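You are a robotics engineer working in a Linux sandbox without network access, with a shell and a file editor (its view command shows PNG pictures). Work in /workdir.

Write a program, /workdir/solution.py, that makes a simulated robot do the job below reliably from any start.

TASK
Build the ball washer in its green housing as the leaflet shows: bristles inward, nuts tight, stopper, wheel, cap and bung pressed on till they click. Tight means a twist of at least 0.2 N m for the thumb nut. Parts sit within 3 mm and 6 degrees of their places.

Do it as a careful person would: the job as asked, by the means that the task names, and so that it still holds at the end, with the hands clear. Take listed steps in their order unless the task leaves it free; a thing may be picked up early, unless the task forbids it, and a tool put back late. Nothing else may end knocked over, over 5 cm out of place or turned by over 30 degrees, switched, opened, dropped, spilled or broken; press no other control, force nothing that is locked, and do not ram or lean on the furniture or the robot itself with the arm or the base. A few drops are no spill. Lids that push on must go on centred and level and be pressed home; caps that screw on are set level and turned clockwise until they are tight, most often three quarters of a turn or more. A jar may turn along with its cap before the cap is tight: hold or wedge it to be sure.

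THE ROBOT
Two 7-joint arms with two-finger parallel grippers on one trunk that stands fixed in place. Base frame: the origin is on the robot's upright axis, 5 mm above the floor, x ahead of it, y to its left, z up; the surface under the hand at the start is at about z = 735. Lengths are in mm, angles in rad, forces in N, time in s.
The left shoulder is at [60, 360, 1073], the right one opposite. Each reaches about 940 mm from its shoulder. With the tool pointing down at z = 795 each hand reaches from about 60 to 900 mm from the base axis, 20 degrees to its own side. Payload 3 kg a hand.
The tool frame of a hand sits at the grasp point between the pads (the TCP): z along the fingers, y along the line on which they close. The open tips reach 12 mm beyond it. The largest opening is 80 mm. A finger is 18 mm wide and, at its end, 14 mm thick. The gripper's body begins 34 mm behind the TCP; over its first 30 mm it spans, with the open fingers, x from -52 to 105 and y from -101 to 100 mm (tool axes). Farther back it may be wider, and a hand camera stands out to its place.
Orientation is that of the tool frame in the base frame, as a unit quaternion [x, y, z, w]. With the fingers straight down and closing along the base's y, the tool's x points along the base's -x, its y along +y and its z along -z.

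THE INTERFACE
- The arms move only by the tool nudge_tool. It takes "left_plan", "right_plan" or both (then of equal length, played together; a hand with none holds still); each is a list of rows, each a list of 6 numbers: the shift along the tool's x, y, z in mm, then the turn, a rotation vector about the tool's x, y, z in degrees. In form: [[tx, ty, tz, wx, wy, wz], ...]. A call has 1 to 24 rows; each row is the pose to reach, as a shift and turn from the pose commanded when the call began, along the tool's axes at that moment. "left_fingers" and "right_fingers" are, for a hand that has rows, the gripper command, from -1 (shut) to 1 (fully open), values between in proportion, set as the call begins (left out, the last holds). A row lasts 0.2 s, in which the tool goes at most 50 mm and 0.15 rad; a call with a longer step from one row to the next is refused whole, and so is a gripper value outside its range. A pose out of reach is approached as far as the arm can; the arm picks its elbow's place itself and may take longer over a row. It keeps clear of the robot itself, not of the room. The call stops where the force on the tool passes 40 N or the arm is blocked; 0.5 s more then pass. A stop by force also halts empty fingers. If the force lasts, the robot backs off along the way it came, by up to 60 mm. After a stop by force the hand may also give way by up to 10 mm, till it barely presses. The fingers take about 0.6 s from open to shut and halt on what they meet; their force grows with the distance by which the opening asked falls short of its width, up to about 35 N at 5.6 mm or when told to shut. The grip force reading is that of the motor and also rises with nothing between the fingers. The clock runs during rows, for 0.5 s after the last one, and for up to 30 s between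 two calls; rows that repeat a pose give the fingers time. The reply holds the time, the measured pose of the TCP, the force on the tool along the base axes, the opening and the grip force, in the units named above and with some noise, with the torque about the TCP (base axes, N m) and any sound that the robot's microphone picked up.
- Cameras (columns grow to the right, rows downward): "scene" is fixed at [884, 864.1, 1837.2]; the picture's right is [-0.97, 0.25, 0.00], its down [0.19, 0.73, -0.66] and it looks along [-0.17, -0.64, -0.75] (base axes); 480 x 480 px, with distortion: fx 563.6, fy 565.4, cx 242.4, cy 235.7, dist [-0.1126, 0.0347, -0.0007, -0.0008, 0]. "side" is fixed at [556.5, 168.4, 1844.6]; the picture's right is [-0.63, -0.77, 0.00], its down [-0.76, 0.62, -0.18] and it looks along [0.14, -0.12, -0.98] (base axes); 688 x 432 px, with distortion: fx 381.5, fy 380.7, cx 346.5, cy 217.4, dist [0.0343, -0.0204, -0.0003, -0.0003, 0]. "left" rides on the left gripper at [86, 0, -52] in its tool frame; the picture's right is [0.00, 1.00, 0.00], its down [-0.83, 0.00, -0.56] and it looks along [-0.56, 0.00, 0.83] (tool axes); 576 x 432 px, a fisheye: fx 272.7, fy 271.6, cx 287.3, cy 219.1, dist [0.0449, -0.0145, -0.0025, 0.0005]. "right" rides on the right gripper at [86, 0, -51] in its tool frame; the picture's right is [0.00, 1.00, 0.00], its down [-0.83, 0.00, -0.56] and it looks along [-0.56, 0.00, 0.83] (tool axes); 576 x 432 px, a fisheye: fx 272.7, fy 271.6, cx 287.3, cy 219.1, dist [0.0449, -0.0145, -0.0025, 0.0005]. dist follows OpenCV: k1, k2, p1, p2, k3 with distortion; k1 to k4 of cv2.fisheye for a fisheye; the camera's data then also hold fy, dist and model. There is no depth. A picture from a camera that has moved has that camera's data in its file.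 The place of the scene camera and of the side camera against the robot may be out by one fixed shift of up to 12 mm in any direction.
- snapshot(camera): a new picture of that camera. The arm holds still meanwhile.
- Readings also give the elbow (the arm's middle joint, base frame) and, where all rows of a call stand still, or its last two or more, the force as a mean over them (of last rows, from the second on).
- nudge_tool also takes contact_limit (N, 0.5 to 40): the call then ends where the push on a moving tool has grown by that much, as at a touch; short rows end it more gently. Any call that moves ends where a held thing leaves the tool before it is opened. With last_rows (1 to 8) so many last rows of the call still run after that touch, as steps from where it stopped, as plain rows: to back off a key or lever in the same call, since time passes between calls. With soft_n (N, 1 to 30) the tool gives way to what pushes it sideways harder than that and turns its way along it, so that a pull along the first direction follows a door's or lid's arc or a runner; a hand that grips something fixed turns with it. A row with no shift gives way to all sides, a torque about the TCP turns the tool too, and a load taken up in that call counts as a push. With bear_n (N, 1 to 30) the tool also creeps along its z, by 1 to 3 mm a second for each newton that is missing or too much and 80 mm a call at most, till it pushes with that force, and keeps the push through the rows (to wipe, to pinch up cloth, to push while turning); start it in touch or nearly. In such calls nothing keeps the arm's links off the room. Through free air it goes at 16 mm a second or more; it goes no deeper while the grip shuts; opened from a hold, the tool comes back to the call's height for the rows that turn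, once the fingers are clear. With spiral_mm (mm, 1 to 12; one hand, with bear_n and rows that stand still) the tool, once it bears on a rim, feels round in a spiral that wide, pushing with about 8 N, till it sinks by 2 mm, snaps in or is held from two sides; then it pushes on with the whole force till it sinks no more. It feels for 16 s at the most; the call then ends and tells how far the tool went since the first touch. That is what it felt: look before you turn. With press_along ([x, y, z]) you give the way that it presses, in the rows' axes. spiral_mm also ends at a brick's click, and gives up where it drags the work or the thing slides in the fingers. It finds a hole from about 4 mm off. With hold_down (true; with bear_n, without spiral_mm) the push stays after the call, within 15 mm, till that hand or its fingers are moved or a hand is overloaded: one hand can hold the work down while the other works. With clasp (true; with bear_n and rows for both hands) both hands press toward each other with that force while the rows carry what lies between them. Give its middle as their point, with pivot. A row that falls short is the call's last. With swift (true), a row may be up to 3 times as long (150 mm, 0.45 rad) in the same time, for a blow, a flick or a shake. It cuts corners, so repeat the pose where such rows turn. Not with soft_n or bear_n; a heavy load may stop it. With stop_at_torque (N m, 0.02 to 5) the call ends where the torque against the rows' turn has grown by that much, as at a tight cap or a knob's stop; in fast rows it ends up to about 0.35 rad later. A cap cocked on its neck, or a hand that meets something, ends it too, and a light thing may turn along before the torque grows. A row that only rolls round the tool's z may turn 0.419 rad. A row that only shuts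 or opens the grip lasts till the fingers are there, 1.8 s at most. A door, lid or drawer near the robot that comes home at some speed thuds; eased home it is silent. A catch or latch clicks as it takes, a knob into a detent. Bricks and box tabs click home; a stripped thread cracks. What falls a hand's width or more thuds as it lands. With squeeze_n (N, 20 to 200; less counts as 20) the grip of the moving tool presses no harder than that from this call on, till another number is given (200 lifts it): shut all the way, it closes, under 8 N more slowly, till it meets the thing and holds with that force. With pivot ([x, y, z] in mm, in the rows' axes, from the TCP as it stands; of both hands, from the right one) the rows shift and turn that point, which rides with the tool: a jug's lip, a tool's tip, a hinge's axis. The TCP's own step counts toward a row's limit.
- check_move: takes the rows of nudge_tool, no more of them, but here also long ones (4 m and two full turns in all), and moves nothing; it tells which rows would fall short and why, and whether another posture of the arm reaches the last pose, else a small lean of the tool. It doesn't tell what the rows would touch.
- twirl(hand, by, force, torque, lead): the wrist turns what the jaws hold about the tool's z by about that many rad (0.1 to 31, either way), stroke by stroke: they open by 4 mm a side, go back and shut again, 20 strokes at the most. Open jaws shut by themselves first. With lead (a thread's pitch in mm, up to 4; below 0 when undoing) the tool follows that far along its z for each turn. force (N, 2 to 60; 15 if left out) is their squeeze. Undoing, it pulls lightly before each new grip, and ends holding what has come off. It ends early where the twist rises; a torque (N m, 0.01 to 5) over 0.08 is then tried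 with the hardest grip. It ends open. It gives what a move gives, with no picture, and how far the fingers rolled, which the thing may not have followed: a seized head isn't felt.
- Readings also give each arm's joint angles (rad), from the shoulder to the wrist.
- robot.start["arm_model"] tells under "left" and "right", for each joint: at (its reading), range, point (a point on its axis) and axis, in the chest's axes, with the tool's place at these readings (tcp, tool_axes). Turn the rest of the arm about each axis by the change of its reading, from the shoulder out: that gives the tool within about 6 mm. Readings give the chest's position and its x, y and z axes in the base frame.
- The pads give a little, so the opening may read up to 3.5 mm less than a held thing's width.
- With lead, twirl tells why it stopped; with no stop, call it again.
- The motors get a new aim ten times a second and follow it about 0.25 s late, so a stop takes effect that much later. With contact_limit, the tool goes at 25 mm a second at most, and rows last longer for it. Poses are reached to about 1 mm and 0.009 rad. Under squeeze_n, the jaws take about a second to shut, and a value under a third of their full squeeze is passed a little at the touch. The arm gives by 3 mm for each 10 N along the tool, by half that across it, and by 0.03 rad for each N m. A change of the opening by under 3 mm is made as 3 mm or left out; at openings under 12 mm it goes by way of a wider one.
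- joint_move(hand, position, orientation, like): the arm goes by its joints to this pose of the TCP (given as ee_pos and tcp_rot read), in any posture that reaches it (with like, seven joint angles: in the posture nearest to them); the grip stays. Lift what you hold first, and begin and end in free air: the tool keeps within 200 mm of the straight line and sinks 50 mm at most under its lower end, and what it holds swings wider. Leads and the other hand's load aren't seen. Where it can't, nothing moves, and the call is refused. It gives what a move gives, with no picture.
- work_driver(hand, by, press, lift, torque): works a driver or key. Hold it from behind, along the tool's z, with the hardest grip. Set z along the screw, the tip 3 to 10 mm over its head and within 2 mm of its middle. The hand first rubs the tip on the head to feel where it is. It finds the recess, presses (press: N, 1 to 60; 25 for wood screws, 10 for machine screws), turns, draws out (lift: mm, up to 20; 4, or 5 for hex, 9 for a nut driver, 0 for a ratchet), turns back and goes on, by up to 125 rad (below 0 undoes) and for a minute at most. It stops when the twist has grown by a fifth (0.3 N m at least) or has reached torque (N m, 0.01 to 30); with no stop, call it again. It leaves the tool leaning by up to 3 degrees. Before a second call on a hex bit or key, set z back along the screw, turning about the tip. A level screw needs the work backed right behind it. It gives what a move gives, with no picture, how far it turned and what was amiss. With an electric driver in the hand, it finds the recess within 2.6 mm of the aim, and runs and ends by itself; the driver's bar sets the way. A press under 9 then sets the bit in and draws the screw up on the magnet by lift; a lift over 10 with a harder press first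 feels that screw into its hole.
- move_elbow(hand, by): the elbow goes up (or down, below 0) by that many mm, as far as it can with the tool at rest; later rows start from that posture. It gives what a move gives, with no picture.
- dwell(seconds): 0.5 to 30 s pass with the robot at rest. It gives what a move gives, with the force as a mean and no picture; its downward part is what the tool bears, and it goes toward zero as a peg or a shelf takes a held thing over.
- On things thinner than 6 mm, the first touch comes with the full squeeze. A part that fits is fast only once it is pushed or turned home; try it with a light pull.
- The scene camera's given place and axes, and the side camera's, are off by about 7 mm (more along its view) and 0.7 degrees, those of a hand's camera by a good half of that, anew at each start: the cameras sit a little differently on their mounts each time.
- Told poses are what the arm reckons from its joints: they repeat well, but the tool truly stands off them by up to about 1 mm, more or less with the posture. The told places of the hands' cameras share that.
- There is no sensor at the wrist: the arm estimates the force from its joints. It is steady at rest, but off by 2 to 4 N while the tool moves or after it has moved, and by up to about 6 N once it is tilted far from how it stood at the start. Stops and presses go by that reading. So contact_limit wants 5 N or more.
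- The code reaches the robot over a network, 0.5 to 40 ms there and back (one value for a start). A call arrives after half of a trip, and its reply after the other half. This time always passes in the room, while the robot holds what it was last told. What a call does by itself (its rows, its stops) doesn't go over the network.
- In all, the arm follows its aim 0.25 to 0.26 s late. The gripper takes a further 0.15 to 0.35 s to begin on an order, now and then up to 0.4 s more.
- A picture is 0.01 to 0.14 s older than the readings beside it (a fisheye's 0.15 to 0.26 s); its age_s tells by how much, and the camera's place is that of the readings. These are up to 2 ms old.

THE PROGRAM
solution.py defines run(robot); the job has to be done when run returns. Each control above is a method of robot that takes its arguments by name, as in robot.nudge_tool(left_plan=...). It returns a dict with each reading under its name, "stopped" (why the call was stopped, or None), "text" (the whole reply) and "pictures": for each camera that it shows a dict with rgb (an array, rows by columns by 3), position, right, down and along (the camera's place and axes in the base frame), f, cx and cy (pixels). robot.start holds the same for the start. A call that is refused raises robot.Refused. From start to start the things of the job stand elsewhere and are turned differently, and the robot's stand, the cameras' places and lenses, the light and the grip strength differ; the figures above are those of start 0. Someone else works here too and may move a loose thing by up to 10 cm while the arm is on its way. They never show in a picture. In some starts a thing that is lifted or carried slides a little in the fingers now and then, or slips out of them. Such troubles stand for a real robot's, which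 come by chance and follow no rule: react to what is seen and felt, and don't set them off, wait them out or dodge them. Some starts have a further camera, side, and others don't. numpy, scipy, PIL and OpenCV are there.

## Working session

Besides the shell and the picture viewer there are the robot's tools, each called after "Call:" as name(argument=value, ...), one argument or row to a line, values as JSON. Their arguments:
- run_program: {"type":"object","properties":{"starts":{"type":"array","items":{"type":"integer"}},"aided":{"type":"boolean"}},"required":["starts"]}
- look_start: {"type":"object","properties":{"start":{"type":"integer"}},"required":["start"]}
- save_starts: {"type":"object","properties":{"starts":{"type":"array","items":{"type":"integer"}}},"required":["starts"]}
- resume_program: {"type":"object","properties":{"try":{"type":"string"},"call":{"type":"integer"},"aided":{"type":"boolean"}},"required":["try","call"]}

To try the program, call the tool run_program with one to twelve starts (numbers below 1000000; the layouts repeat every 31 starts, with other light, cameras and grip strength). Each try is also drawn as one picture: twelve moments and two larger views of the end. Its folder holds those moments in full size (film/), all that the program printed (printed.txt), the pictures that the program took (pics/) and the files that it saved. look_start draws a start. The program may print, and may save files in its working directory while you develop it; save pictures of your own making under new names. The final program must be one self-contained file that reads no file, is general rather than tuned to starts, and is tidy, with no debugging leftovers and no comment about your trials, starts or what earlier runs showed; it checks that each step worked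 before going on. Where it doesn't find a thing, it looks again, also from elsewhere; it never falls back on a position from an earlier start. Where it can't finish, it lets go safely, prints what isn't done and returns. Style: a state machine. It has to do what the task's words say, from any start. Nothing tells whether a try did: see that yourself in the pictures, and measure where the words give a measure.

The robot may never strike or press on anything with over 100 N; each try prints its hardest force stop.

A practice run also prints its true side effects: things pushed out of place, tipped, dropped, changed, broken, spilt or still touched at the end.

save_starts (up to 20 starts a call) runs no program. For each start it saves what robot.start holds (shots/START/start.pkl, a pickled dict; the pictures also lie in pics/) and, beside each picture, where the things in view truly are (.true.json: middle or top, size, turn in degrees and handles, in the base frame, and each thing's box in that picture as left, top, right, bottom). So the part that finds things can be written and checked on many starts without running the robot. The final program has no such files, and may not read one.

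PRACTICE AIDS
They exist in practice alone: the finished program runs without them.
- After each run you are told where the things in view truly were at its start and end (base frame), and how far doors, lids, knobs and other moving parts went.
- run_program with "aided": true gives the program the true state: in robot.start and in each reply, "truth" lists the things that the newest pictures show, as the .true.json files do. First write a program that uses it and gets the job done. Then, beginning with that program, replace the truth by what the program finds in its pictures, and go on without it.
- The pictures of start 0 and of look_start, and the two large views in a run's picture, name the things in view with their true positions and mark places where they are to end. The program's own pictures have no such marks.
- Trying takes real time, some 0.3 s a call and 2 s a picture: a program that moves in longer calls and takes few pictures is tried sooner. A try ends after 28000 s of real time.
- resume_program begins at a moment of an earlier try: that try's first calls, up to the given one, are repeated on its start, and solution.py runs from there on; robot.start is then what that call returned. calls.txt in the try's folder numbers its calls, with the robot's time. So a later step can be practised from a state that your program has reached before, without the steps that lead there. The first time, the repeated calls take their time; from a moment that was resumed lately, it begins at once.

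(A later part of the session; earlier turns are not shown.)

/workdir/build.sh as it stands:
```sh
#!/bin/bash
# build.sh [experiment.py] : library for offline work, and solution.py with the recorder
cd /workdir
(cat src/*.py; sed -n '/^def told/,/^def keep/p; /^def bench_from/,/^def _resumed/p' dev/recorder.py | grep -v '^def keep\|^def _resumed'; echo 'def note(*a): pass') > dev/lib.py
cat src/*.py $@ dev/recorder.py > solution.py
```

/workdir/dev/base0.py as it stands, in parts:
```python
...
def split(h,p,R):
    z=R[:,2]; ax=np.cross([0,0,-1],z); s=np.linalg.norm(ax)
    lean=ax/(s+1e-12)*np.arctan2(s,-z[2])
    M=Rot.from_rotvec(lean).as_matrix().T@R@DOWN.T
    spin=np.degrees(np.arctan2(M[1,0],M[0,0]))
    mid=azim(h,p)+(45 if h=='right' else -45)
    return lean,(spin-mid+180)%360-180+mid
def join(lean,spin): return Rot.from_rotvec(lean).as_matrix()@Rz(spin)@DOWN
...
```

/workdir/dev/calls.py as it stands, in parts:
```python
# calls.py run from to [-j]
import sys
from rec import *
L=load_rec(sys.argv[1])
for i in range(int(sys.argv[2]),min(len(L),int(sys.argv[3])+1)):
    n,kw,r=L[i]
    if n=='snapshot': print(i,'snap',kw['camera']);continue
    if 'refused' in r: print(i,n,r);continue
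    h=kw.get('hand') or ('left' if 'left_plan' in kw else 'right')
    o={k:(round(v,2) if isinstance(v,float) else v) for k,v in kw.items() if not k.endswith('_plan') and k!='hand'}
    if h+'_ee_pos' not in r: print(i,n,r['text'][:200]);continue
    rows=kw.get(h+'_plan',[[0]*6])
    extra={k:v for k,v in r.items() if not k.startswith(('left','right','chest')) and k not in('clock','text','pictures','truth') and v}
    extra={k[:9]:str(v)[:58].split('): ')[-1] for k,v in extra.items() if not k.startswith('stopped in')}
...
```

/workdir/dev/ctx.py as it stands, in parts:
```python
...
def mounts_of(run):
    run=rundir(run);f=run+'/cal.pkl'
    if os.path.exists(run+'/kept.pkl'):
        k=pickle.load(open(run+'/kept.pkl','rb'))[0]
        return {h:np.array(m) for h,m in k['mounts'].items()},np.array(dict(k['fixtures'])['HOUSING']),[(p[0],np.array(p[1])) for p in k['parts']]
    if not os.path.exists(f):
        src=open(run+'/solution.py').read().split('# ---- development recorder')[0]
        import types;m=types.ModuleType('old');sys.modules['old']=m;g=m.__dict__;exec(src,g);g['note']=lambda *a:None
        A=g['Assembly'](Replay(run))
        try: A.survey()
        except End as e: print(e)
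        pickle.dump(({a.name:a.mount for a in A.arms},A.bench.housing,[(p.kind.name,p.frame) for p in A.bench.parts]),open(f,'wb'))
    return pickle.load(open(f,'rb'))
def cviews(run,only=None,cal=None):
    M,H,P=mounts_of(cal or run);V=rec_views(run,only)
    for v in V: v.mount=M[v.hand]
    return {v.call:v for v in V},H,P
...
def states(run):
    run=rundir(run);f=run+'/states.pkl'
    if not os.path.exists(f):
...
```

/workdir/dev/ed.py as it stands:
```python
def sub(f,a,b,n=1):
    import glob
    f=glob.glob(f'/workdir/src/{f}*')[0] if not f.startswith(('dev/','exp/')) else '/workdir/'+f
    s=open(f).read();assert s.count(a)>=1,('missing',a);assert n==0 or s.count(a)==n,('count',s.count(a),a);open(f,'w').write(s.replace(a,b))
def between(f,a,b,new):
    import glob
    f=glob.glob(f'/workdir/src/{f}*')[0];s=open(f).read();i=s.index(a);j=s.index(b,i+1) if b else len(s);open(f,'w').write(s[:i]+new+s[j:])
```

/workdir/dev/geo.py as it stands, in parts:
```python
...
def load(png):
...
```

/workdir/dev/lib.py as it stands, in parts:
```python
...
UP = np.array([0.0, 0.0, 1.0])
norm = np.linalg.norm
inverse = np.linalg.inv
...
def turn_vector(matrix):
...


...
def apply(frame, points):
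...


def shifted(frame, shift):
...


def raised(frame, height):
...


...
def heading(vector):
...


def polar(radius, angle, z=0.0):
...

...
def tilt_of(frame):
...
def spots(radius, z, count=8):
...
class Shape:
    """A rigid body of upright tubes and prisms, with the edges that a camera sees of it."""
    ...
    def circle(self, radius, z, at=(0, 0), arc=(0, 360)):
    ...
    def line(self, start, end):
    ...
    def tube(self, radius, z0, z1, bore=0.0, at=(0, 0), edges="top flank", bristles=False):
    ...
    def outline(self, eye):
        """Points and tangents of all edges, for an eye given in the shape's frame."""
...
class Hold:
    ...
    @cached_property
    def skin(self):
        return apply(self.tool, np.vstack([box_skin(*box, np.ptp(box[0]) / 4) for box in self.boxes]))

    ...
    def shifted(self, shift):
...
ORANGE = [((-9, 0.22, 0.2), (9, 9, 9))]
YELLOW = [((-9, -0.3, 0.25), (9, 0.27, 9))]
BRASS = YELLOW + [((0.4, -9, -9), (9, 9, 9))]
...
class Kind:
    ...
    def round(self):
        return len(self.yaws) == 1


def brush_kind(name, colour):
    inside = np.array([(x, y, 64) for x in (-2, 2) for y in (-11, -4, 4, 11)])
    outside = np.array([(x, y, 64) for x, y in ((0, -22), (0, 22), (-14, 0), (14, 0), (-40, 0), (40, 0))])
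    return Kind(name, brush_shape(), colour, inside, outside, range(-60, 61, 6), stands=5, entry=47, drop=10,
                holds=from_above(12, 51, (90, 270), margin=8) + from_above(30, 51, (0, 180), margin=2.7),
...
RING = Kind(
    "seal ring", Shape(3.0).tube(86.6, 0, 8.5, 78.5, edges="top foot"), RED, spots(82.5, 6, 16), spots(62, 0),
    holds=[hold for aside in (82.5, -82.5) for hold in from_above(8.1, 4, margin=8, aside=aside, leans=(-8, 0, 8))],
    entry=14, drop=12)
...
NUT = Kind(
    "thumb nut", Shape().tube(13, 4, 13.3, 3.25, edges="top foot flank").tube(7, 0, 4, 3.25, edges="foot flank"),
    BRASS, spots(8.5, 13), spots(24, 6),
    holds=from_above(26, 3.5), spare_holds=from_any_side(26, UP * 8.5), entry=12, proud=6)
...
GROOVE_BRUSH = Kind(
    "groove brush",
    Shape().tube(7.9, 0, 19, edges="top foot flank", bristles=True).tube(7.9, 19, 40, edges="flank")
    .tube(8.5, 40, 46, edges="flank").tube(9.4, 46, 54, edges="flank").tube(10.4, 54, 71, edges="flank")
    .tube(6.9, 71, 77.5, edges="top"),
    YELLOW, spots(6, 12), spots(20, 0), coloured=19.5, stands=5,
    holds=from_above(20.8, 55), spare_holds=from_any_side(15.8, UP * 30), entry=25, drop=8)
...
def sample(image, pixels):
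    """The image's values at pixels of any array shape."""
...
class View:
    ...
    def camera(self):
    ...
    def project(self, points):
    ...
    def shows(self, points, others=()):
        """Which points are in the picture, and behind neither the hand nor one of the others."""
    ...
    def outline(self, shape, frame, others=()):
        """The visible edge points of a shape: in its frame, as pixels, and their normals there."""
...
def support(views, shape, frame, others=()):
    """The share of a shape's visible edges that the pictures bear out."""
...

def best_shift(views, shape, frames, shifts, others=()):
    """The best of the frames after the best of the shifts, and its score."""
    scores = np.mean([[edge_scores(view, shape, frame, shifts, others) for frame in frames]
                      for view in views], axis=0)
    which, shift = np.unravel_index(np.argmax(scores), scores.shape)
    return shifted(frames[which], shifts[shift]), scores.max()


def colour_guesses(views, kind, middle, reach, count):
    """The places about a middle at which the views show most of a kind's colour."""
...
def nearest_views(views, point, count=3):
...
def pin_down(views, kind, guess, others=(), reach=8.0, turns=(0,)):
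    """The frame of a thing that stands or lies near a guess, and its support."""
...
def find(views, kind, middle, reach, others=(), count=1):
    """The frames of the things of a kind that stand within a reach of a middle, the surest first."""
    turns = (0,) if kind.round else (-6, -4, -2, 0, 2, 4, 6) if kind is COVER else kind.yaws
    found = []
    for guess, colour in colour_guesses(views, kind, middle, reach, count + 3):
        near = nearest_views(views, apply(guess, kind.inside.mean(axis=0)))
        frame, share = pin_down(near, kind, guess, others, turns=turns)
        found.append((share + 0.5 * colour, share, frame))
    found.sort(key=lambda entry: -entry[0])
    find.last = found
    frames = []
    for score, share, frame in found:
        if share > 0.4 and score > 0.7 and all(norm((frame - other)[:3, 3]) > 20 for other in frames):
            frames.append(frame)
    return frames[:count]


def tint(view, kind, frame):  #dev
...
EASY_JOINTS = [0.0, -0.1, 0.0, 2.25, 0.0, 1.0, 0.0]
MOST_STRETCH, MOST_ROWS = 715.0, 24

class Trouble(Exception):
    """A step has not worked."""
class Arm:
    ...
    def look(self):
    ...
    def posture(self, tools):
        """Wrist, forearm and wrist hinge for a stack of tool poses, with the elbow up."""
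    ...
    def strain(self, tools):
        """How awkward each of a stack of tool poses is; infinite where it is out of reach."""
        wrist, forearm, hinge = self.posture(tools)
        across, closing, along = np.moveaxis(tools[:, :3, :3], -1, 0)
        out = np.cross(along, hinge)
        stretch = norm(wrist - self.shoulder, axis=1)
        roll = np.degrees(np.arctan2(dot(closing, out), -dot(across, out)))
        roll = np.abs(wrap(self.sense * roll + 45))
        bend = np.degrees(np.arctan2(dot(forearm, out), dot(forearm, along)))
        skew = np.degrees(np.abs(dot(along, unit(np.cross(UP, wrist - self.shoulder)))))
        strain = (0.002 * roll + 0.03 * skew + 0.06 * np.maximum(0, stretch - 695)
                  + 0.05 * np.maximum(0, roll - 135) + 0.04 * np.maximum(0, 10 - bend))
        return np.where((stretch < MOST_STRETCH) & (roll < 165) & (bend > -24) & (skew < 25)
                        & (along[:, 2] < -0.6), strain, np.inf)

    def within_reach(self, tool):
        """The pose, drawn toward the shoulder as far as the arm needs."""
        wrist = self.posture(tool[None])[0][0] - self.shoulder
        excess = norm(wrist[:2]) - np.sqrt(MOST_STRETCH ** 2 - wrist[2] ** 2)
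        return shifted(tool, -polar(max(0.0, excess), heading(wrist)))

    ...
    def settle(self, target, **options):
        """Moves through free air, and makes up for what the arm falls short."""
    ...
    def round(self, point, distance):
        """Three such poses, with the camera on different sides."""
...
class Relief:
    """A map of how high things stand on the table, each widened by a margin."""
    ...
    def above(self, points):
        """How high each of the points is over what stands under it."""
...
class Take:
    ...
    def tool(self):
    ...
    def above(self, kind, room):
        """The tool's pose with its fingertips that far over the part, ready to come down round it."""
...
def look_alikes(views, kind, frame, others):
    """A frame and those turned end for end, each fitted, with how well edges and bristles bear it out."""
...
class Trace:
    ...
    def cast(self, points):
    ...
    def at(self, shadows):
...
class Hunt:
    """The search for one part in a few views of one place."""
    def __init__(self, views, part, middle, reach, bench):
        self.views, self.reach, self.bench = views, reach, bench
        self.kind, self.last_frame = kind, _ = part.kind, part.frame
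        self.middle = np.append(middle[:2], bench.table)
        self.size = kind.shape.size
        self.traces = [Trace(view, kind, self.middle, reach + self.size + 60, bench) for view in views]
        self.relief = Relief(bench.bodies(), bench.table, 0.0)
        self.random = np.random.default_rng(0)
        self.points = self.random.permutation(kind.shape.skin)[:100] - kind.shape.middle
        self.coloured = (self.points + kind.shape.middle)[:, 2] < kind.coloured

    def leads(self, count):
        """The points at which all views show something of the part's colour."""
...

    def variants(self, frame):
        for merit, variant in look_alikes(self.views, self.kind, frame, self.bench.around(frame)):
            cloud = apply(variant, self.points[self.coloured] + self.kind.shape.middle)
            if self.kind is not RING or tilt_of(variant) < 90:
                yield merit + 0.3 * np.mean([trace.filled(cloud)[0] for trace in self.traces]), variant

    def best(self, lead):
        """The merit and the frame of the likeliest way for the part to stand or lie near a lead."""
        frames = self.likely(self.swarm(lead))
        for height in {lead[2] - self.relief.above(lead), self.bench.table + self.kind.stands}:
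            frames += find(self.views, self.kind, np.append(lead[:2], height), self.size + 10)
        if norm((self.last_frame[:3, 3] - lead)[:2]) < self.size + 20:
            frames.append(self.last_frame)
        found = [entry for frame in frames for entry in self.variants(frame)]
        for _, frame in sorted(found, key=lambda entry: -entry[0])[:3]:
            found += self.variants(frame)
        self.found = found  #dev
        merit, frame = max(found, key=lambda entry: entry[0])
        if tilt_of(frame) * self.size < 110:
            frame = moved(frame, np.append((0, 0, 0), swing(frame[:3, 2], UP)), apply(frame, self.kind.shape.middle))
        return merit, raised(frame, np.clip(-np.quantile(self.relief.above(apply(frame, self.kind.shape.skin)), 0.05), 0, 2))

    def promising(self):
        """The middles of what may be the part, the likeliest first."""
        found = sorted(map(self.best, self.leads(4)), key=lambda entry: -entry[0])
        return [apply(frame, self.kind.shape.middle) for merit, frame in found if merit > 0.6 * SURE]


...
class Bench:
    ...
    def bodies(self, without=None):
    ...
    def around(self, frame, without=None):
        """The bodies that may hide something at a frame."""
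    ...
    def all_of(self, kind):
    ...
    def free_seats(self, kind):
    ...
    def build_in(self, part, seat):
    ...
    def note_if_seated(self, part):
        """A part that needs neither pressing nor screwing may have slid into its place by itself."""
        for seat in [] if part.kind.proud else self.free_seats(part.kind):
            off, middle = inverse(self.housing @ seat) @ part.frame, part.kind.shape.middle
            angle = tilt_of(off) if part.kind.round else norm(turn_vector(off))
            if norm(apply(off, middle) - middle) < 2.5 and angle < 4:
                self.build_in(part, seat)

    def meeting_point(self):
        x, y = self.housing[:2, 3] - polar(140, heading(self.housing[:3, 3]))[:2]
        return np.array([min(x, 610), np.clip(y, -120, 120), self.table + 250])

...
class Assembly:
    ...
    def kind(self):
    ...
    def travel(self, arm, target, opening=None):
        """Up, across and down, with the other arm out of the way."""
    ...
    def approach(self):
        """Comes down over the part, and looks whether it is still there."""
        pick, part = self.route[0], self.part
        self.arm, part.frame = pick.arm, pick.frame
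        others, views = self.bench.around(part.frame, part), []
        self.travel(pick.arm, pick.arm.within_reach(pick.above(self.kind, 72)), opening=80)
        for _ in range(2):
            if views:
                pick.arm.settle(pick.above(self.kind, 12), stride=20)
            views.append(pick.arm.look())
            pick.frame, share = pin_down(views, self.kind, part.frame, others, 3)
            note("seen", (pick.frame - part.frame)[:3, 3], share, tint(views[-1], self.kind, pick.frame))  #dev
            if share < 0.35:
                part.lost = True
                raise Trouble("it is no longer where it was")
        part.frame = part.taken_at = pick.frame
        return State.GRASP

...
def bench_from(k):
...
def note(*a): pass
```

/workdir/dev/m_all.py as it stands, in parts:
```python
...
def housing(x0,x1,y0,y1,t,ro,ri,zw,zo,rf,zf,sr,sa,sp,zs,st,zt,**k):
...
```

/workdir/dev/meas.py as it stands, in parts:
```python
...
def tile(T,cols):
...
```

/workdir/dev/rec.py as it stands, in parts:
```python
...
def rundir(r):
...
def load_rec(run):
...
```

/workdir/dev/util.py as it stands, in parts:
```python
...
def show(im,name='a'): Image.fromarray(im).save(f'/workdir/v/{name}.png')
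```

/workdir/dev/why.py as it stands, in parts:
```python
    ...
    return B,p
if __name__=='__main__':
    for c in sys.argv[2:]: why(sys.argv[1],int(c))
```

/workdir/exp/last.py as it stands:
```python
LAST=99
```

```bash
cd /workdir && grep -h -A3 '== groove' runs/032_*/notes.txt | grep seen | tr '\n' ' '; echo; sed -n 4,9p runs/032_start47/notes.txt; cd dev; python pv.py -c 150,60,450,360 032_start38 1.2 3 1020-1028 1105-1117
```

```text
[1149] seen [-0.7, 0.0, -0.0] 0.63 0.03 [1152] seen [-0.9, 0.2, -0.0] 0.69 0.04 [1028] seen [-3.5, 0.6, 0.0] 0.35 0.0 [1143] seen [-3.6, 1.0, 0.0] 0.44 0.0 [1145] seen [-0.5, -0.7, 0.0] 0.62 0.03 [1175] seen [0.2, 0.3, 0.0] 0.61 0.01 [1179] seen [0.2, 0.2, 0.0] 0.68 0.02 [1195] seen [0.0, -1.4, -0.0] 0.66 0.82 [1199] seen [-0.2, -1.2, 0.0] 0.71 0.78 [1597] seen [-1.0, -1.0, -0.0] 0.66 0.8 [1599] seen [-1.0, -1.0, -0.0] 0.64 0.83 
[93] == floor brush [0.0, 0.0] l25.6@30/30 4.8
[98] seen [-0.9, 0.1, 0.0] 0.76 0.68
[102] seen [-0.9, 0.1, 0.0] 0.43 0.15
[108] TROUBLE GRASP the fingers shut to 0 mm, not 26 []
[140] hunt floor brush [752.1, 278.5, 745.1] 0.88 [752.6, 278.4, 730.1] 0.0
[140] == floor brush [0.0, 0.0] l25.6@29/20 5.0
```

View /workdir/v/a.png

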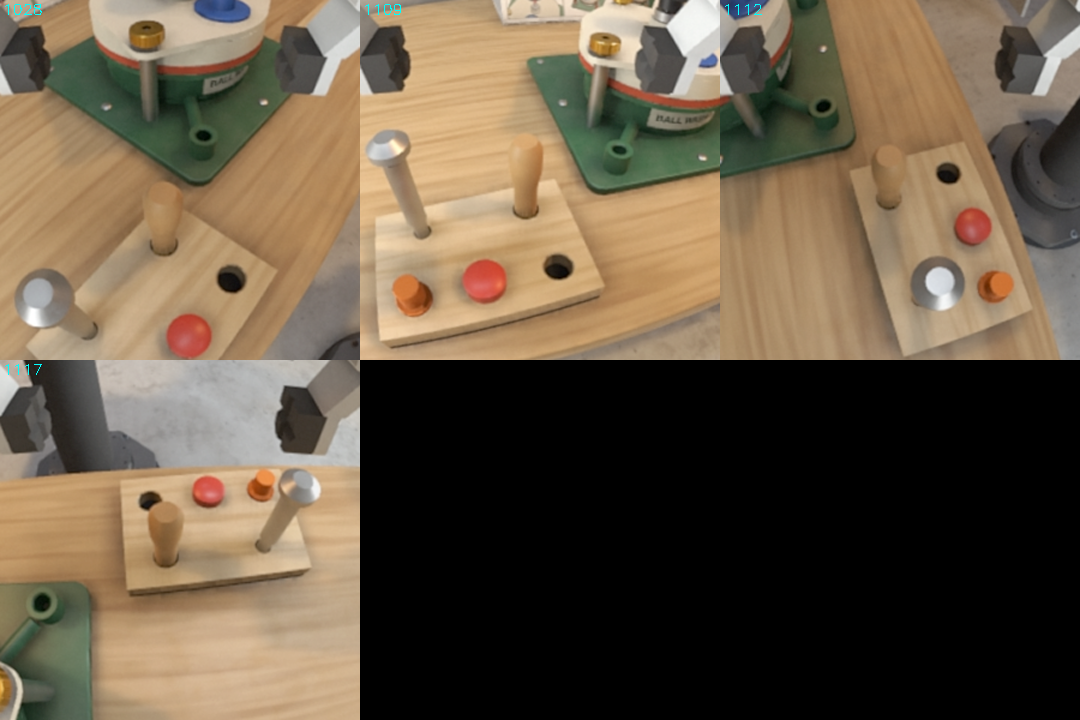

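```bash
cd /workdir/dev && cat rec.py | head -60; grep -n "^def " util.py; grep -A8 '== groove' ../runs/032_start39/notes.txt | cut -c1-120
```

```text
from meas import *
import glob,os
from PIL import Image
def rundir(r):
    return r if os.path.isdir(r) else (sorted(glob.glob(f'/workdir/runs/*{r}')) or sorted(glob.glob(f'/workdir/runs/{r}*')))[-1]
def load_rec(run):
    run=rundir(run)
    L=pickle.load(open(run+'/rec.pkl','rb'))
    F=sorted((f for f in glob.glob(run+'/pics/*.png')),key=lambda f:int(os.path.basename(f).split('_')[0]))
    n=sum(len(l[2].get('pictures',{})) for l in L[1:])
    rest=F[len(F)-n:] if n<=len([f for f in F if '/000_' not in f]) else [f for f in F if '/000_' not in f]
    for k,p in L[0][2]['pictures'].items(): p['file']=f'{run}/pics/000_{k}.png'
    for l in L[1:]:
        for k,p in l[2].get('pictures',{}).items():
            if rest: p['file']=rest.pop(0); assert p['file'].endswith(k+'.png')
    return L
def with_rgb(rep):
    rep=dict(rep);rep['pictures']={k:dict(p,rgb=np.asarray(Image.open(p['file']).convert('RGB'))) for k,p in rep.get('pictures',{}).items()};return rep
class End(BaseException): pass
class Replay:
    class Refused(Exception): pass
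    def __init__(s,run,stop=10**9): s.log=load_rec(run);s.i=0;s.start=with_rgb(s.log[0][2]);s.stop=stop
    def __getattr__(s,name):
        def call(**kw):
            if s.i+1>=min(len(s.log),s.stop+1): raise End('end')
            s.i+=1;n,k,rep=s.log[s.i]
            if n!=name: raise End(f'diverged at {s.i}: {name} vs {n}')
            if 'refused' in rep: raise s.Refused(rep['refused'])
            return with_rgb(rep)
        return call
def rec_views(run,only=None):
    R=Replay(run);arms={};V=[]
    for n in('right','left'):
        i=[i for i,l in enumerate(R.log) if l[0]=='snapshot' and l[1]['camera']==n][0];R.i=i-1
        st=R.start;R.start=[l[2] for l in R.log[:i] if n+'_ee_pos' in l[2]][-1];arms[n]=Arm(R,n);R.start=st
    for i,(n,kw,rep) in enumerate(R.log):
        if n=='snapshot' and kw['camera'] in arms:
            if only is not None and i not in only: continue
            R.i=i-1;a=arms[kw['camera']];v=a.look();v.hand=a.name;v.call=i;v.raw=with_rgb(rep)['pictures'][a.name]['rgb'];V.append(v)
        else:
            for a in arms.values():
                if a.name+'_ee_pos' in rep: a.read(rep)
    return V
3:def truth(s):
9:def cams(s): return {k:load(f'/workdir/shots/{s}/pics/000_{k}.png') for k in('side','scene','left','right')}
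10:def tablez(s): return [t for t in truth(s) if t['name']=='thumb nut'][0]['foot_top_z'][0]
11:def grid(im,scale,step=10,lab=20,flipx=1,flipy=1,x0=0,y0=0):
22:def gam(im,g=0.6): return (255*(im/255.)**g).astype(np.uint8)
23:def show(im,name='a'): Image.fromarray(im).save(f'/workdir/v/{name}.png')
[1136] == groove brush [-101.9, -91.8] l20.8@67/0 0.0
[1143] seen [-3.6, 1.0, 0.0] 0.44 0.0
[1145] seen [-0.5, -0.7, 0.0] 0.62 0.03
[1151] width 20.7 20.8 0 0.0
[1153] held [0.0, -0.1, 10.5] [0.1, -0.0, 0.0] 0.33 0.66 [0.0, -0.1, 10.5] -0.03
[1153] replan l20.8@78/0 0.0
[1158] held [-0.0, 0.0, 0.1] [-0.1, -0.0, -0.0] 0.56 0.55 [-0.1, 0.1, 0.4] -0.06
[1158] goal [-0.9, -0.5, 0.0] 0.64
[1162] held [-0.0, -0.1, 0.0] [-0.0, -0.0, 0.0] 0.56 0.56 [-0.0, -0.1, 0.0] -0.01
```

```bash
cd /workdir/dev && cat > ov.py <<'E'
from ctx import *
def crop(v,point,half=60,size=300,shapes=(),mm=True):
    c=v.project(np.array(point)[None])[0]
    if mm: half=half*v.focal[0]/norm(v.camera[:3,3]-point)
    k=size/2/half;M=np.array([[-k,0,size/2+k*c[0]],[0,-k,size/2+k*c[1]]])
    im=gam(cv2.warpAffine(v.raw,M,(size,size),flags=cv2.INTER_CUBIC),0.85)
    for j,(s,f,o) in enumerate(shapes):
        for p in v.outline(s,f,o)[1]: cv2.circle(im,tuple(int(x+.5) for x in M@np.r_[p,1]),1,[(0,255,0),(255,0,255),(0,255,255)][j%3],-1)
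    cv2.putText(im,str(v.call),(2,14),0,0.5,(0,255,255),1);return im
def kept(run,call):
    return bench_from([k for k in pickle.load(open(rundir(run)+'/kept.pkl','rb')) if k['call']<=call][-1])
def snaps(run,a,b):
    V=cviews(run,range(a,b+1))[0];return list(V.values())
E
python - <<'E'
from ov import *
T=[]
for run,a,b in(('032_start38',1028,1028),('032_start38',1109,1112),('032_start39',1143,1145),('032_start47',1195,1195)):
    B=kept(run,a);p=B.all_of(GROOVE_BRUSH)[0]
    for v in snaps(run,a,b): T.append(crop(v,apply(p.frame,UP*40),50,260,[(p.kind.shape,p.frame,B.around(p.frame,p))]))
S=[s for s in states('032_start39') if s['call']==1158][0];f=S['tool']@S['held']
v=snaps('032_start39',1158,1158)[0];T+=[crop(v,apply(f,UP*40),50,260,[(GROOVE_BRUSH.shape,f,())]),crop(v,apply(f,UP*40),50,260)]
show(tile(T,4))
E
```

```text
(no output)
```

View /workdir/v/a.png

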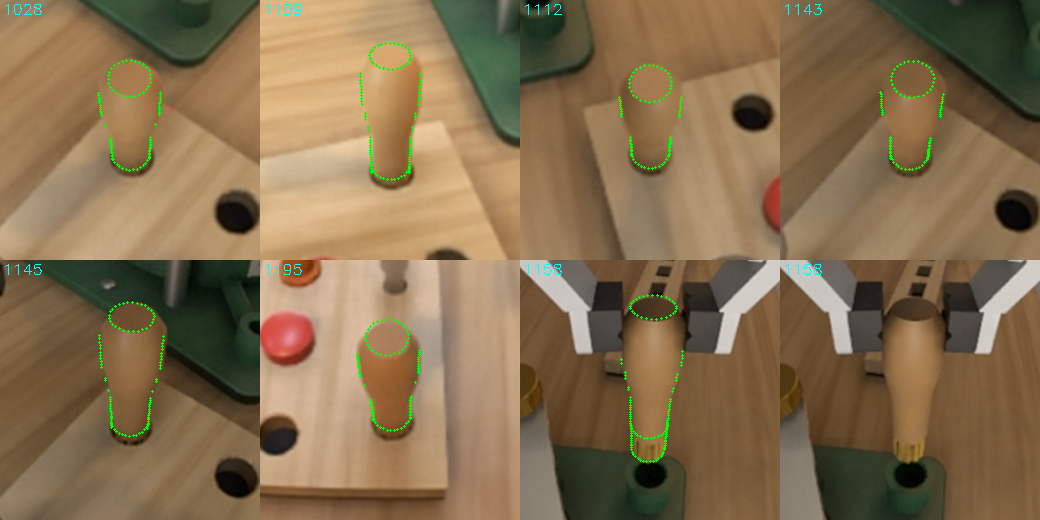

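```bash
cd /workdir/dev && python - <<'E'
from ov import *
T=[]
for run in ('032_start32','032_start40','032_start47','032_start39'):
    S=[s for s in states(run) if s['kind']=='groove brush' and s['tag']=='held'][-1];f=S['tool']@S['held']
    v=snaps(run,S['call'],S['call'])[0]
    eye=(inverse(f)@v.camera)[:3,3];a=heading(eye)
    zs=np.arange(40,-12,-0.2);P=np.array([[polar(7.9,a+d,z) for d in np.linspace(-80,80,120)] for z in zs])
    im=gam(sample(v.raw,v.project(apply(f,P))),0.8)
    for z in range(-10,40,5): y=int((40-z)*5);cv2.putText(im,str(z),(8,y+4),0,0.35,(0,255,255));im[y-1,:6]=255
    T.append(im)
show(tile(T,4))
E
```

```text
(no output)
```

View /workdir/v/a.png

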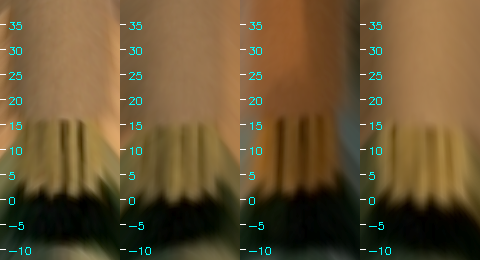

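```bash
cd /workdir/dev && python - <<'E'
from ov import *
T=[]
for run,P in(('032_start32',[(576,-191),(559,-256),(534,-319)]),('032_start50',[(407,-476),(439,-405),(365,-455)])):
    B=kept(run,95);V=snaps(run,3,91)
    print([v.call for v in V],[p.frame[:2,3].round().tolist() for p in B.all_of(NUT)])
    V=[V[i] for i in (4,5,6,7,8,11,12,13,14,15)]
    find(V,NUT,B.housing[:3,3],600,B.bodies()[:1],3);print([(round(a,2),round(b,2),f[:2,3].round().tolist()) for a,b,f in find.last].__repr__().replace('np.float64',''))
    q=[np.r_[q,B.table+7] for q in P if all(norm(p.frame[:2,3]-q)>5 for p in B.all_of(NUT))][0]
    for v in nearest_views(V,q,5):
        T.append(crop(v,q,40,160))
    T+=[T[0]*0]*(-len(T)%5)
show(tile(T,5))
E
python calls.py 032_start50 130 137 -j | cut -c1-230
```

```text
[9, 18, 23, 28, 33, 38, 43, 46, 52, 61, 66, 71, 75, 80, 85, 91] [[534.0, -319.0], [559.0, -256.0], [766.0, -82.0]]
[((1.16), (0.76), [534.0, -319.0]), ((1.15), (0.82), [559.0, -256.0]), ((0.65), (0.31), [673.0, -500.0]), ((0.54), (0.3), [415.0, -92.0]), ((0.45), (0.21), [1012.0, -57.0]), ((0.42), (0.19), [1086.0, -8.0])]
[8, 17, 22, 25, 30, 35, 40, 45, 51, 59, 64, 70, 75, 80, 83, 89] [[440.0, -405.0], [408.0, -476.0], [640.0, -418.0]]
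[((1.08), (0.75), [440.0, -405.0]), ((1.07), (0.76), [408.0, -476.0]), ((0.68), (0.34), [380.0, -782.0]), ((0.45), (0.18), [855.0, -597.0]), ((0.43), (0.15), [832.0, -169.0]), ((0.43), (0.16), [370.0, -172.0])]
130 snap right
131 nudge r 15 [-41.1, -56.4, -5.1, 12.4, -1.7, -78.9] {'right_fingers': 1.0} [493.1, -547.3, 938.7] F [-0.8, -0.3, 0.0] w 80.0 [-67, -5, 45, 147, 4, 28, -174]  
132 nudge r 3 [-0.1, 0.1, 0.0, -0.1, 0.2, -0.1]  [493.0, -547.2, 938.8] F [0.1, 0.2, -1.8] w 80.0 [-67, -5, 45, 147, 4, 28, -173]  
133 nudge r 3 [0.0, 0.1, 0.2, 0.2, -0.3, -0.1]  [493.1, -547.3, 938.8] F [0.2, 0.5, -1.8] w 80.0 [-67, -5, 45, 147, 4, 28, -174]  
134 snap right
135 nudge r 24 [-219.3, 4.8, 47.7, 0.2, -2.8, 165.1] {'right_fingers': 1.0} [331.4, -450.6, 869.4] F [0.9, 0.7, -0.4] w 80.0 [-73, -63, 84, 174, 87, 58, -70]  
136 nudge r 3 [-6.6, -2.2, -49.5, -0.0, -0.0, 0.0]  [330.5, -450.5, 919.1] F [-0.6, 0.6, 0.3] w 80.0 [-74, -86, 77, 174, 83, 82, -68]  
137 joint r 1 [0, 0, 0, 0, 0, 0] {'position': [400.0, -500.0, 1040.0], 'like': [0.0, -0.1, 0.0, 2.25, 0.0, 1.0, 0.0], 'orientation': [6.123233995736766e-17, 1.0, 6.123233995736766e-17, 3.749399456654644e-33]} [399.7, -500.3, 1040.
```

View /workdir/v/a.png

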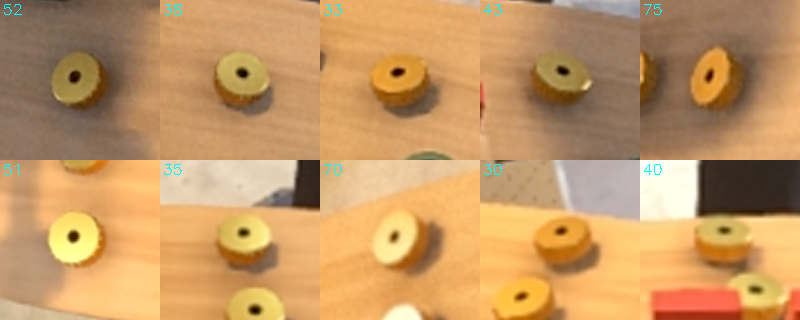

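```bash
cd /workdir/dev && cat > sv.py <<'E'
from ov import *
import multiprocessing as mp
cv2.setNumThreads(1)
def survey_views(run):
    k=pickle.load(open(rundir(run)+'/kept.pkl','rb'))[0];V=snaps(run,3,k['call'])
    H=mounts_of(run)[1];V=V[-14:];return V[2:7]+V[9:],H
def truths(run,name,upto=130):
    P=[]
    for l in load_rec(run)[:upto]:
        for t in l[2].get('truth',[]):
            if name in t['name'] and all(norm(np.subtract(t['centre'],p))>5 for p in P): P.append(np.array(t['centre']))
    return P
RUNS=[os.path.basename(r) for r in sorted(glob.glob('/workdir/runs/0[2-9][0-9]_*')) if os.path.basename(r)[:3]>='025' and os.path.exists(r+'/kept.pkl') and '026' not in r and pickle.load(open(r+'/kept.pkl','rb'))]
E
cat > t_nut.py <<'E'
from sv import *
def work(run):
    V,H=survey_views(run);out=[]
    for p in truths(run,'thumb nut',85):
        q=np.r_[p[:2],H[2,3]];hs=[]
        for v in nearest_views(V,q+UP*13,3):
            hs.append([sample(v.hues,v.project(q+pts)) for pts in (NUT.inside,NUT.outside)])
        g=colour_guesses(V,NUT,q,4,1);out.append((g[0][1] if g else 0,np.array(hs)))
    G=colour_guesses(V,NUT,H[:3,3],600,20)
    return out,[round(float(g[1]),2) for g in G]
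if __name__=='__main__':
    R=mp.Pool(2).map(work,RUNS);pickle.dump(R,open('/tmp/nut.pkl','wb'))
    print(' '.join(f"{r[9:]}:{min(o[0] for o in out):.2f}/{sum(g>min(o[0] for o in out) for g in G)}" for r,(out,G) in zip(RUNS,R)))
    import matplotlib;matplotlib.use('Agg');import matplotlib.pyplot as plt
    A=np.concatenate([o[1] for out,_ in R for o in out]);f,ax=plt.subplots(1,2,figsize=(9,4))
    for j,c in((1,'k'),(0,'r')):
        X=A[:,j].reshape(-1,3);ax[0].plot(X[:,1],X[:,2],c+'.',ms=1.5);ax[1].plot(X[:,0],X[:,2],c+'.',ms=1.5)
    plt.tight_layout();plt.savefig('/workdir/v/a.png',dpi=85)
E
python t_nut.py
```

```text
31:0.85/1 32:0.42/9 34:0.85/3 35:0.87/2 36:0.71/4 37:0.84/2 40:0.67/3 41:0.67/3 43:0.71/2 52:0.77/2 54:0.90/1 61:0.78/2 38:0.83/3 45:0.75/3 47:0.74/2 49:0.89/3 50:0.00/20 59:0.74/3 33:0.83/2 39:0.89/1 42:0.79/2 44:0.89/2 50:0.39/20 53:0.85/3 32:0.43/8 38:0.82/2 39:0.89/2 40:0.58/4 47:0.85/2 50:0.41/20Traceback (most recent call last):
  File "/workdir/dev/t_nut.py", line 14, in <module>
    import matplotlib;matplotlib.use('Agg');import matplotlib.pyplot as plt
    ^^^^^^^^^^^^^^^^^
ModuleNotFoundError: No module named 'matplotlib'
```

```bash
cd /workdir/dev && python - <<'E'
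from sv import *
R=pickle.load(open('/tmp/nut.pkl','rb'));A=np.concatenate([o[1] for out,_ in R for o in out]);T=[]
for a in(1,0):
    im=np.full((400,400,3),255,np.uint8);k=300 if a else 150
    for g in np.arange(-1,1.3,.2):
        x=int(200+g*k);y=int(270-g*200);cv2.line(im,(x,0),(x,400),(220,220,220));cv2.line(im,(0,y),(400,y),(220,220,220));cv2.putText(im,f'{g:.1f}',(x-8,396),0,.3,(0,0,255));cv2.putText(im,f'{g:.1f}',(0,y),0,.3,(0,0,255))
    for j,c in((1,(0,0,0)),(0,(255,0,0))):
        X=A[:,j].reshape(-1,3);im[np.int32(270-X[:,2]*200).clip(0,399),np.int32(200+X[:,a]*k).clip(0,399)]=c
    T.append(im)
show(tile(T,2))
for r,(out,_) in zip(RUNS,R):
    for s,h in out:
        if s<0.6 and r[:3]=='032': print(r,np.median(h,axis=2).astype(float).round(2).tolist())
E
```

```text
032_start32 [[[-0.23, -0.16, 0.23], [-0.3, -0.12, -0.29]], [[0.14, -0.19, 0.19], [0.13, -0.03, -0.09]], [[-0.12, 0.11, 0.66], [0.07, 0.02, 0.07]]]
032_start40 [[[0.27, -0.18, 0.31], [-0.02, -0.14, -0.25]], [[0.22, -0.18, 0.22], [0.11, -0.05, -0.08]], [[-0.04, 0.17, 0.57], [-0.07, 0.1, 0.16]]]
032_start50 [[[0.19, -0.22, 0.27], [0.01, 0.06, 0.04]], [[0.23, -0.18, 0.17], [0.2, -0.02, -0.04]], [[0.35, -0.17, 0.03], [0.14, 0.04, 0.1]]]
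```

View /workdir/v/a.png

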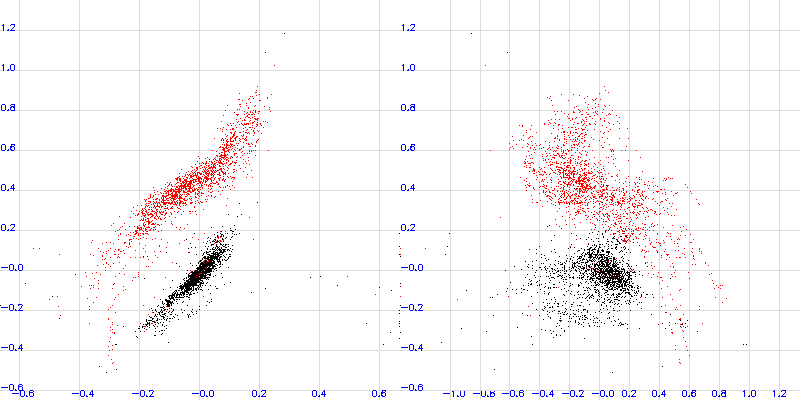

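```bash
cd /workdir/dev && python - <<'E'
from ed import *
sub('20','YELLOW = [((-9, -0.3, 0.25), (9, 0.27, 9))]','YELLOW = [((-9, -0.3, 0.25), (9, 0.27, 9)), ((-0.5, -0.36, 0.03), (9, -0.12, 9))]')
sub('20','''Shape().tube(7.9, 0, 19, edges="top foot flank", bristles=True).tube(7.9, 19, 40, edges="flank")''','''Shape().tube(7.9, 0, 16, edges="foot flank", bristles=True).tube(7.9, 16, 40, edges="flank")''')
sub('20','YELLOW, spots(6, 12), spots(20, 0), coloured=19.5','YELLOW, spots(6, 10), spots(20, 0), coloured=16.5')
sub('20','''        return len(self.yaws) == 1
''','''        return len(self.yaws) == 1

    def alike(self, frame, other):
        """Whether two frames put it in the same place."""
        off, middle = inverse(other) @ frame, self.shape.middle
        return norm(apply(off, middle) - middle) < 2.5 and (tilt_of(off) if self.round else norm(turn_vector(off))) < 4
''')
between('60','            off, middle = inverse','                self.build_in(part, seat)','''            if part.kind.alike(part.frame, self.housing @ seat):
''')
sub('30','count + 3):','count + 5):')
between('40','        """The pose, drawn toward','    def skin','''        """The pose, moved toward or away from the shoulder as far as the arm needs."""
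        wrist = self.posture(tool[None])[0][0] - self.shoulder
        span = np.clip(norm(wrist[:2]), LEAST_SPAN, np.sqrt(MOST_STRETCH ** 2 - wrist[2] ** 2))
        return shifted(tool, polar(span - norm(wrist[:2]), heading(wrist)))

''')
sub('40','MOST_STRETCH, MOST_ROWS = 715.0, 24','LEAST_SPAN, MOST_STRETCH = 240.0, 715.0     # from the shoulder to the wrist\nMOST_ROWS = 24')
sub('40','''        return np.where((stretch < MOST_STRETCH) & (roll < 165) & (bend > -24) & (skew < 25)
                        & (along[:, 2] < -0.6), strain, np.inf)''','''        return np.where((stretch > LEAST_SPAN) & (stretch < MOST_STRETCH) & (roll < 165) & (bend > -24)
                        & (skew < 25) & (along[:, 2] < -0.6), strain, np.inf)''')
between('70','        others, views = self.bench.around(part.frame, part), []','        part.frame = part.taken_at = pick.frame','''        self.travel(pick.arm, pick.arm.within_reach(pick.above(self.kind, 72)), opening=80)
        far = pick.arm.look()
        pick.arm.settle(pick.above(self.kind, 12), stride=20)
        near, others = pick.arm.look(), self.bench.around(part.frame, part)
        pick.frame, _ = pin_down([near, far], self.kind, part.frame, others, 2.5)
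        note("seen", (pick.frame - part.frame)[:3, 3], support([near], self.kind.shape, pick.frame, others), tint(near, self.kind, pick.frame))  #dev
        if support([near], self.kind.shape, pick.frame, others) < 0.33:
            part.lost = True
            raise Trouble("it is no longer where it was")
''')
sub('55','''        self.kind, self.last_frame = kind, _ = part.kind, part.frame
''','''        self.kind = kind = part.kind
''')
sub('55','''        self.relief = Relief(bench.bodies(), bench.table, 0.0)
''','''        self.relief = Relief(bench.bodies(), bench.table, 0.0)
        self.haunts = [frame for frame in bench.haunts(part) if norm((frame[:3, 3] - middle)[:2]) < reach + self.size]
''')
between('55','    def variants(self','    def best','''    def variants(self, frame):
        """The fitted look-alikes of a frame, with their merits."""
        others = self.bench.around(frame)
        for merit, variant in look_alikes(self.views, self.kind, frame, others):
            cloud = apply(variant, self.points[self.coloured] + self.kind.shape.middle)
            colour = np.concatenate([trace.at(trace.cast(cloud))[view.shows(cloud, others)]
                                     for view, trace in zip(self.views, self.traces)])
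            expected = any(self.kind.alike(variant, haunt) for haunt in self.haunts)
            if self.kind is not RING or tilt_of(variant) < 90:
                yield merit + 0.3 * colour.sum() / (len(cloud) * len(self.views)) + 0.2 * expected, variant

''')
sub('55','''        if norm((self.last_frame[:3, 3] - lead)[:2]) < self.size + 20:
            frames.append(self.last_frame)
''','''        frames += [frame for frame in self.haunts if norm((frame[:3, 3] - lead)[:2]) < self.size + 20]
''')
sub('55','''        found = sorted(map(self.best, self.leads(4)), key=lambda entry: -entry[0])
''','''        found = [*map(self.best, self.leads(4)), *(entry for frame in self.haunts for entry in self.variants(frame))]
        found.sort(key=lambda entry: -entry[0])
''')
sub('60','''    def meeting_point''','''    def haunts(self, part):
        """The frames at which a lost part is likelier to be than at any other."""
        seats = [self.housing @ raised(seat, part.kind.proud) for seat in self.free_seats(part.kind)]
        return [frame for frame in (part.frame, part.taken_at, *seats) if frame is not None]

    def meeting_point''')
E
cd ..; ./build.sh exp/last.py; cd dev; sed -i '/matplotlib/,$d' t_nut.py; python t_nut.py; cat > t_h2.py <<'E'
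from sv import *
import re,time
def cases(pattern):
    for run in sorted(glob.glob(f'/workdir/runs/{pattern}')):
        for l in open(run+'/notes.txt'):
            m=re.match(r'\[(\d+)\] hunt ([a-z ]+) (\[.*?\]) (\S+) (\[.*?\]) (\S+)',l)
            if m: yield run,int(m[1]),m[2],np.array(eval(m[3])),float(m[4])
def hunt_of(c):
    run,call,name,lead,old=c;B=kept(run,call-1);p=[p for p in B.parts if p.lost and p.kind.name==name][0]
    V=snaps(run,call-25,call)[-3:];return Hunt(V,p,lead,30,B),B,p,V
def work(c):
    H=hunt_of(c)[0];m,f=H.best(c[3]);return f"{c[0][-2:]}@{c[1]} {c[2][:6]} {c[4]}>{m:.2f} {f[:3,3].round().astype(int).tolist()} {tilt_of(f):.0f}".replace(', ',',')
if __name__=='__main__': print(' | '.join(mp.Pool(2).map(work,list(cases(sys.argv[1])))))
E
python t_h2.py '032_*'; grep -n -i "force" ../runs/032_start32/calls.txt | head -3; python - <<'E'
from rec import *
for i,l in enumerate(load_rec('032_start32')):
    s=l[2].get('stopped')
    if s and '40' in str(s): print(i,s)
E
```

```text
31:0.87/2 32:0.86/1 34:0.85/3 35:0.87/2 36:0.82/3 37:0.88/1 40:0.83/2 41:0.85/1 43:0.71/2 52:0.77/2 54:0.90/3 61:0.85/2 38:0.87/2 45:0.75/3 47:0.87/2 49:0.89/3 50:0.00/20 59:0.87/3 33:0.83/2 39:0.89/1 42:0.91/2 44:0.90/3 50:0.73/3 53:0.85/3 32:0.84/2 38:0.89/3 39:0.89/2 40:0.90/1 47:0.86/2 50:0.77/3
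32@121 thumb  0.91>0.93 [576,-191,731] 0 | 38@338 soft b 0.77>0.77 [730,-178,750] 0 | 38@1074 groove 0.31>0.37 [674,100,818] 89 | 38@1117 groove 0.43>0.82 [570,330,739] 0 | 38@1194 groove 0.46>0.61 [705,-34,754] 89 | 38@1213 groove 0.31>0.45 [679,51,739] 86 | 38@1229 groove 0.41>0.42 [748,-46,764] 105 | 38@1277 groove 0.3>0.35 [640,179,793] 131 | 38@1304 groove 0.36>0.38 [644,152,814] 85 | 38@1334 groove 0.44>0.82 [570,330,739] 0 | 38@1353 groove 0.17>0.34 [575,40,769] 106 | 38@1443 groove 0.33>0.42 [754,65,739] 83 | 38@1457 groove 0.33>0.36 [700,80,813] 155 | 39@458 cover 1.13>1.13 [738,387,739] 0 | 39@1100 wheel 0.93>0.92 [624,-352,739] 0 | 47@140 floor  0.88>0.88 [753,278,730] 0 | 47@193 floor  0.88>1.08 [754,278,730] 0 | 47@235 floor  0.9>0.92 [755,281,730] 0 | 47@1238 groove 0.63>0.94 [697,57,737] 0 | 47@1254 groove 0.24>0.26 [747,139,792] 137 | 47@1294 groove 0.27>0.29 [606,356,740] 87 | 47@1340 groove 0.46>0.94 [698,58,737] 0 | 47@1377 groove 0.31>0.36 [889,467,732] 95 | 47@1411 groove 0.26>0.30 [464,-528,751] 94 | 47@1438 groove 0.31>0.37 [726,-248,745] 98 | 47@1487 groove 0.43>1.00 [698,58,737] 0 | 47@1507 groove 0.02>0.21 [749,160,780] 129 | 47@1519 groove 0.21>0.22 [660,149,765] 100 | 47@1594 groove 0.7>1.03 [697,57,737] 0
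433 stopped in row 10 (left hand): the force on the tool passed its limit at 40 N (the readings are from after the stop); the commanded pose is now the measured one
```

```bash
cd /workdir/dev && awk -F'[][]' '$2>=415 && $2<=445' ../runs/032_start32/notes.txt | grep -v held | cut -c1-110; python calls.py 032_start32 430 436 -j | cut -c1-200; cat > stats.py <<'E'
import sys,glob,re,collections,numpy as np
D=collections.defaultdict(lambda:collections.defaultdict(list))
for f in sorted(glob.glob(f'/workdir/runs/{sys.argv[1]}*/notes.txt')):
    k=None
    for l in open(f):
        m=re.match(r'\[\d+\] (\S+) (.*)',l)
        if not m: continue
        if m[1]=='==': k=m[2].split(' [')[0]
        elif k: D[m[1]][k].append([float(x) for x in re.findall(r'-?\d+\.?\d*',m[2])])
for tag,cols in (a.split(':') for a in sys.argv[2:]):
    print(tag,end=': ')
    for k,v in D[tag].items():
        v=np.array([[r[int(c)] for c in cols] for r in v]);print(k.split()[0],' '.join(f"{a:g}..{b:g}" for a,b in zip(v.min(0),v.max(0))),end=' | ')
    print()
E
python stats.py 032 verify:24 seen:3 insert:1 spiral:0 push:0
```

```text
[415] seen [-0.1, 0.0, 0.2] 0.83 0.78
[421] width 33.2 34 0 0.0
[426] goal [0.9, 0.4, -0.2] 0.71
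[428] goal [-0.5, -1.2, 0.3] 0.74
[432] insert 0.0 12.96 [-0.1, -0.5, -1.6]
[433] spiral -0.25 [0.1, 0.0, 6.5]
[437] verify [-1.0, 0.9, -0.5] 0.34 0.77
[437] == thumb nut [98.9, 0.0] r26@18/20 1.6
[444] seen [-0.2, -0.2, -0.0] 0.69 1.0
430 nudge l 3 [-0.3, 0.6, 0.4, 0.1, -0.2, -0.1]  [766.7, -83.0, 854.9] F [0.0, -1.1, -0.5] w 33.2 [39, 64, -12, 55, 14, 47, -6]  
431 nudge l 3 [0.6, -0.1, -0.4, -0.2, 0.1, 0.6]  [766.0, -82.6, 855.6] F [0.2, -0.8, -1.0] w 33.2 [40, 64, -14, 56, 16, 47, -8]  
432 nudge l 13 [7.3, -0.4, 27.5, 0.4, 0.2, -0.4] {'contact_limit': 7} [765.6, -82.6, 846.1] F [-0.1, -0.5, -1.6] w 33.2 [40, 65, -14, 56, 16, 47, -7]  {'stopped': 'the force on the tool change'}
433 nudge l 10 [0.0, 0.0, 0.0, -0.0, 0.0, -0.0] {'bear_n': 10, 'press_along': [0.2593958466833749, -0.01133249825803826, 0.9657045972794407], 'spiral_mm': 4} [765.2, -81.1, 832.9] F [-1.3, -0.8, 0.8] 
434 nudge l 2 [-0.6, -0.0, -2.3, -0.0, 0.0, -0.0]  [765.3, -81.0, 835.0] F [-0.1, -1.7, -1.1] w 33.2 [39, 65, -12, 56, 15, 45, -8]  {'stops so ': '1, the hardest at 40 N'}
435 nudge l 1 [-0.0, -0.0, -0.0, 0.0, -0.0, 0.0] {'left_fingers': 0.15} [765.6, -81.1, 835.2] F [0.0, -0.7, 1.8] w 46.2 [39, 65, -12, 56, 15, 45, -8]  {'stops so ': '1, the hardest at 40 N'}
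436 nudge l 8 [-11.7, -0.0, -43.5, -0.0, 0.0, -0.0]  [765.6, -81.7, 880.4] F [-0.9, -0.4, 0.1] w 46.2 [39, 61, -12, 57, 14, 48, -7]  {'stops so ': '1, the hardest at 40 N'}
verify: floor -2.2..-0.4 0.44..0.75 | stiff -1.9..1.2 0.39..0.75 | soft -1.6..1.6 0.52..0.75 | seal -0.9..-0.4 0.71..0.84 | rotor -1.6..1.4 0.72..0.86 | cover -0.5..0.6 0.77..0.9 | thumb -3.6..1.2 0.61..0.82 | stopper -0.2..1.2 0.68..0.88 | bearing -1.7..-0.7 0.66..0.76 | wheel -1.7..0.5 0.6..0.78 | groove -0.7..0.9 0.69..0.78 | towel -0.5..0.8 0.72..0.84 | cap -0.3..1.2 0.84..0.9 | bung 0..1 0.69..0.74 | 
seen: floor 0.43..0.84 | stiff 0.55..0.81 | soft 0.54..0.83 | seal 0.88..0.94 | rotor 0.63..0.78 | cover 0.83..0.96 | thumb 0.6..0.84 | stopper 0.72..0.92 | bearing 0.61..0.76 | wheel 0.28..0.56 | groove 0.35..0.71 | towel 0.73..0.89 | cap 0.74..0.91 | bung 0.69..0.8 | 
insert: floor -0.57..2.71 | stiff -1.24..5.03 | soft -0.79..0.96 | seal 9.78..14.45 | rotor -0.61..0.53 | cover -0.05..12.96 | thumb 4.84..6.67 | stopper 1.59..3.98 | bearing -0.54..16.41 | wheel 0.23..1.65 | groove -0.13..8.79 | towel -1.01..0.2 | cap 1.33..2.16 | bung 8.33..8.96 | 
spiral: cover -0.25..0.1 | groove 0.24..0.24 | bung 4.81..5.54 | stiff -0.46..-0.46 | bearing -0.09..-0.09 | 
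push: stopper -2.11..0.29 | wheel -0.84..0.32 | cap -0.57..0.76 | bung 0.52..1.07 | 
```

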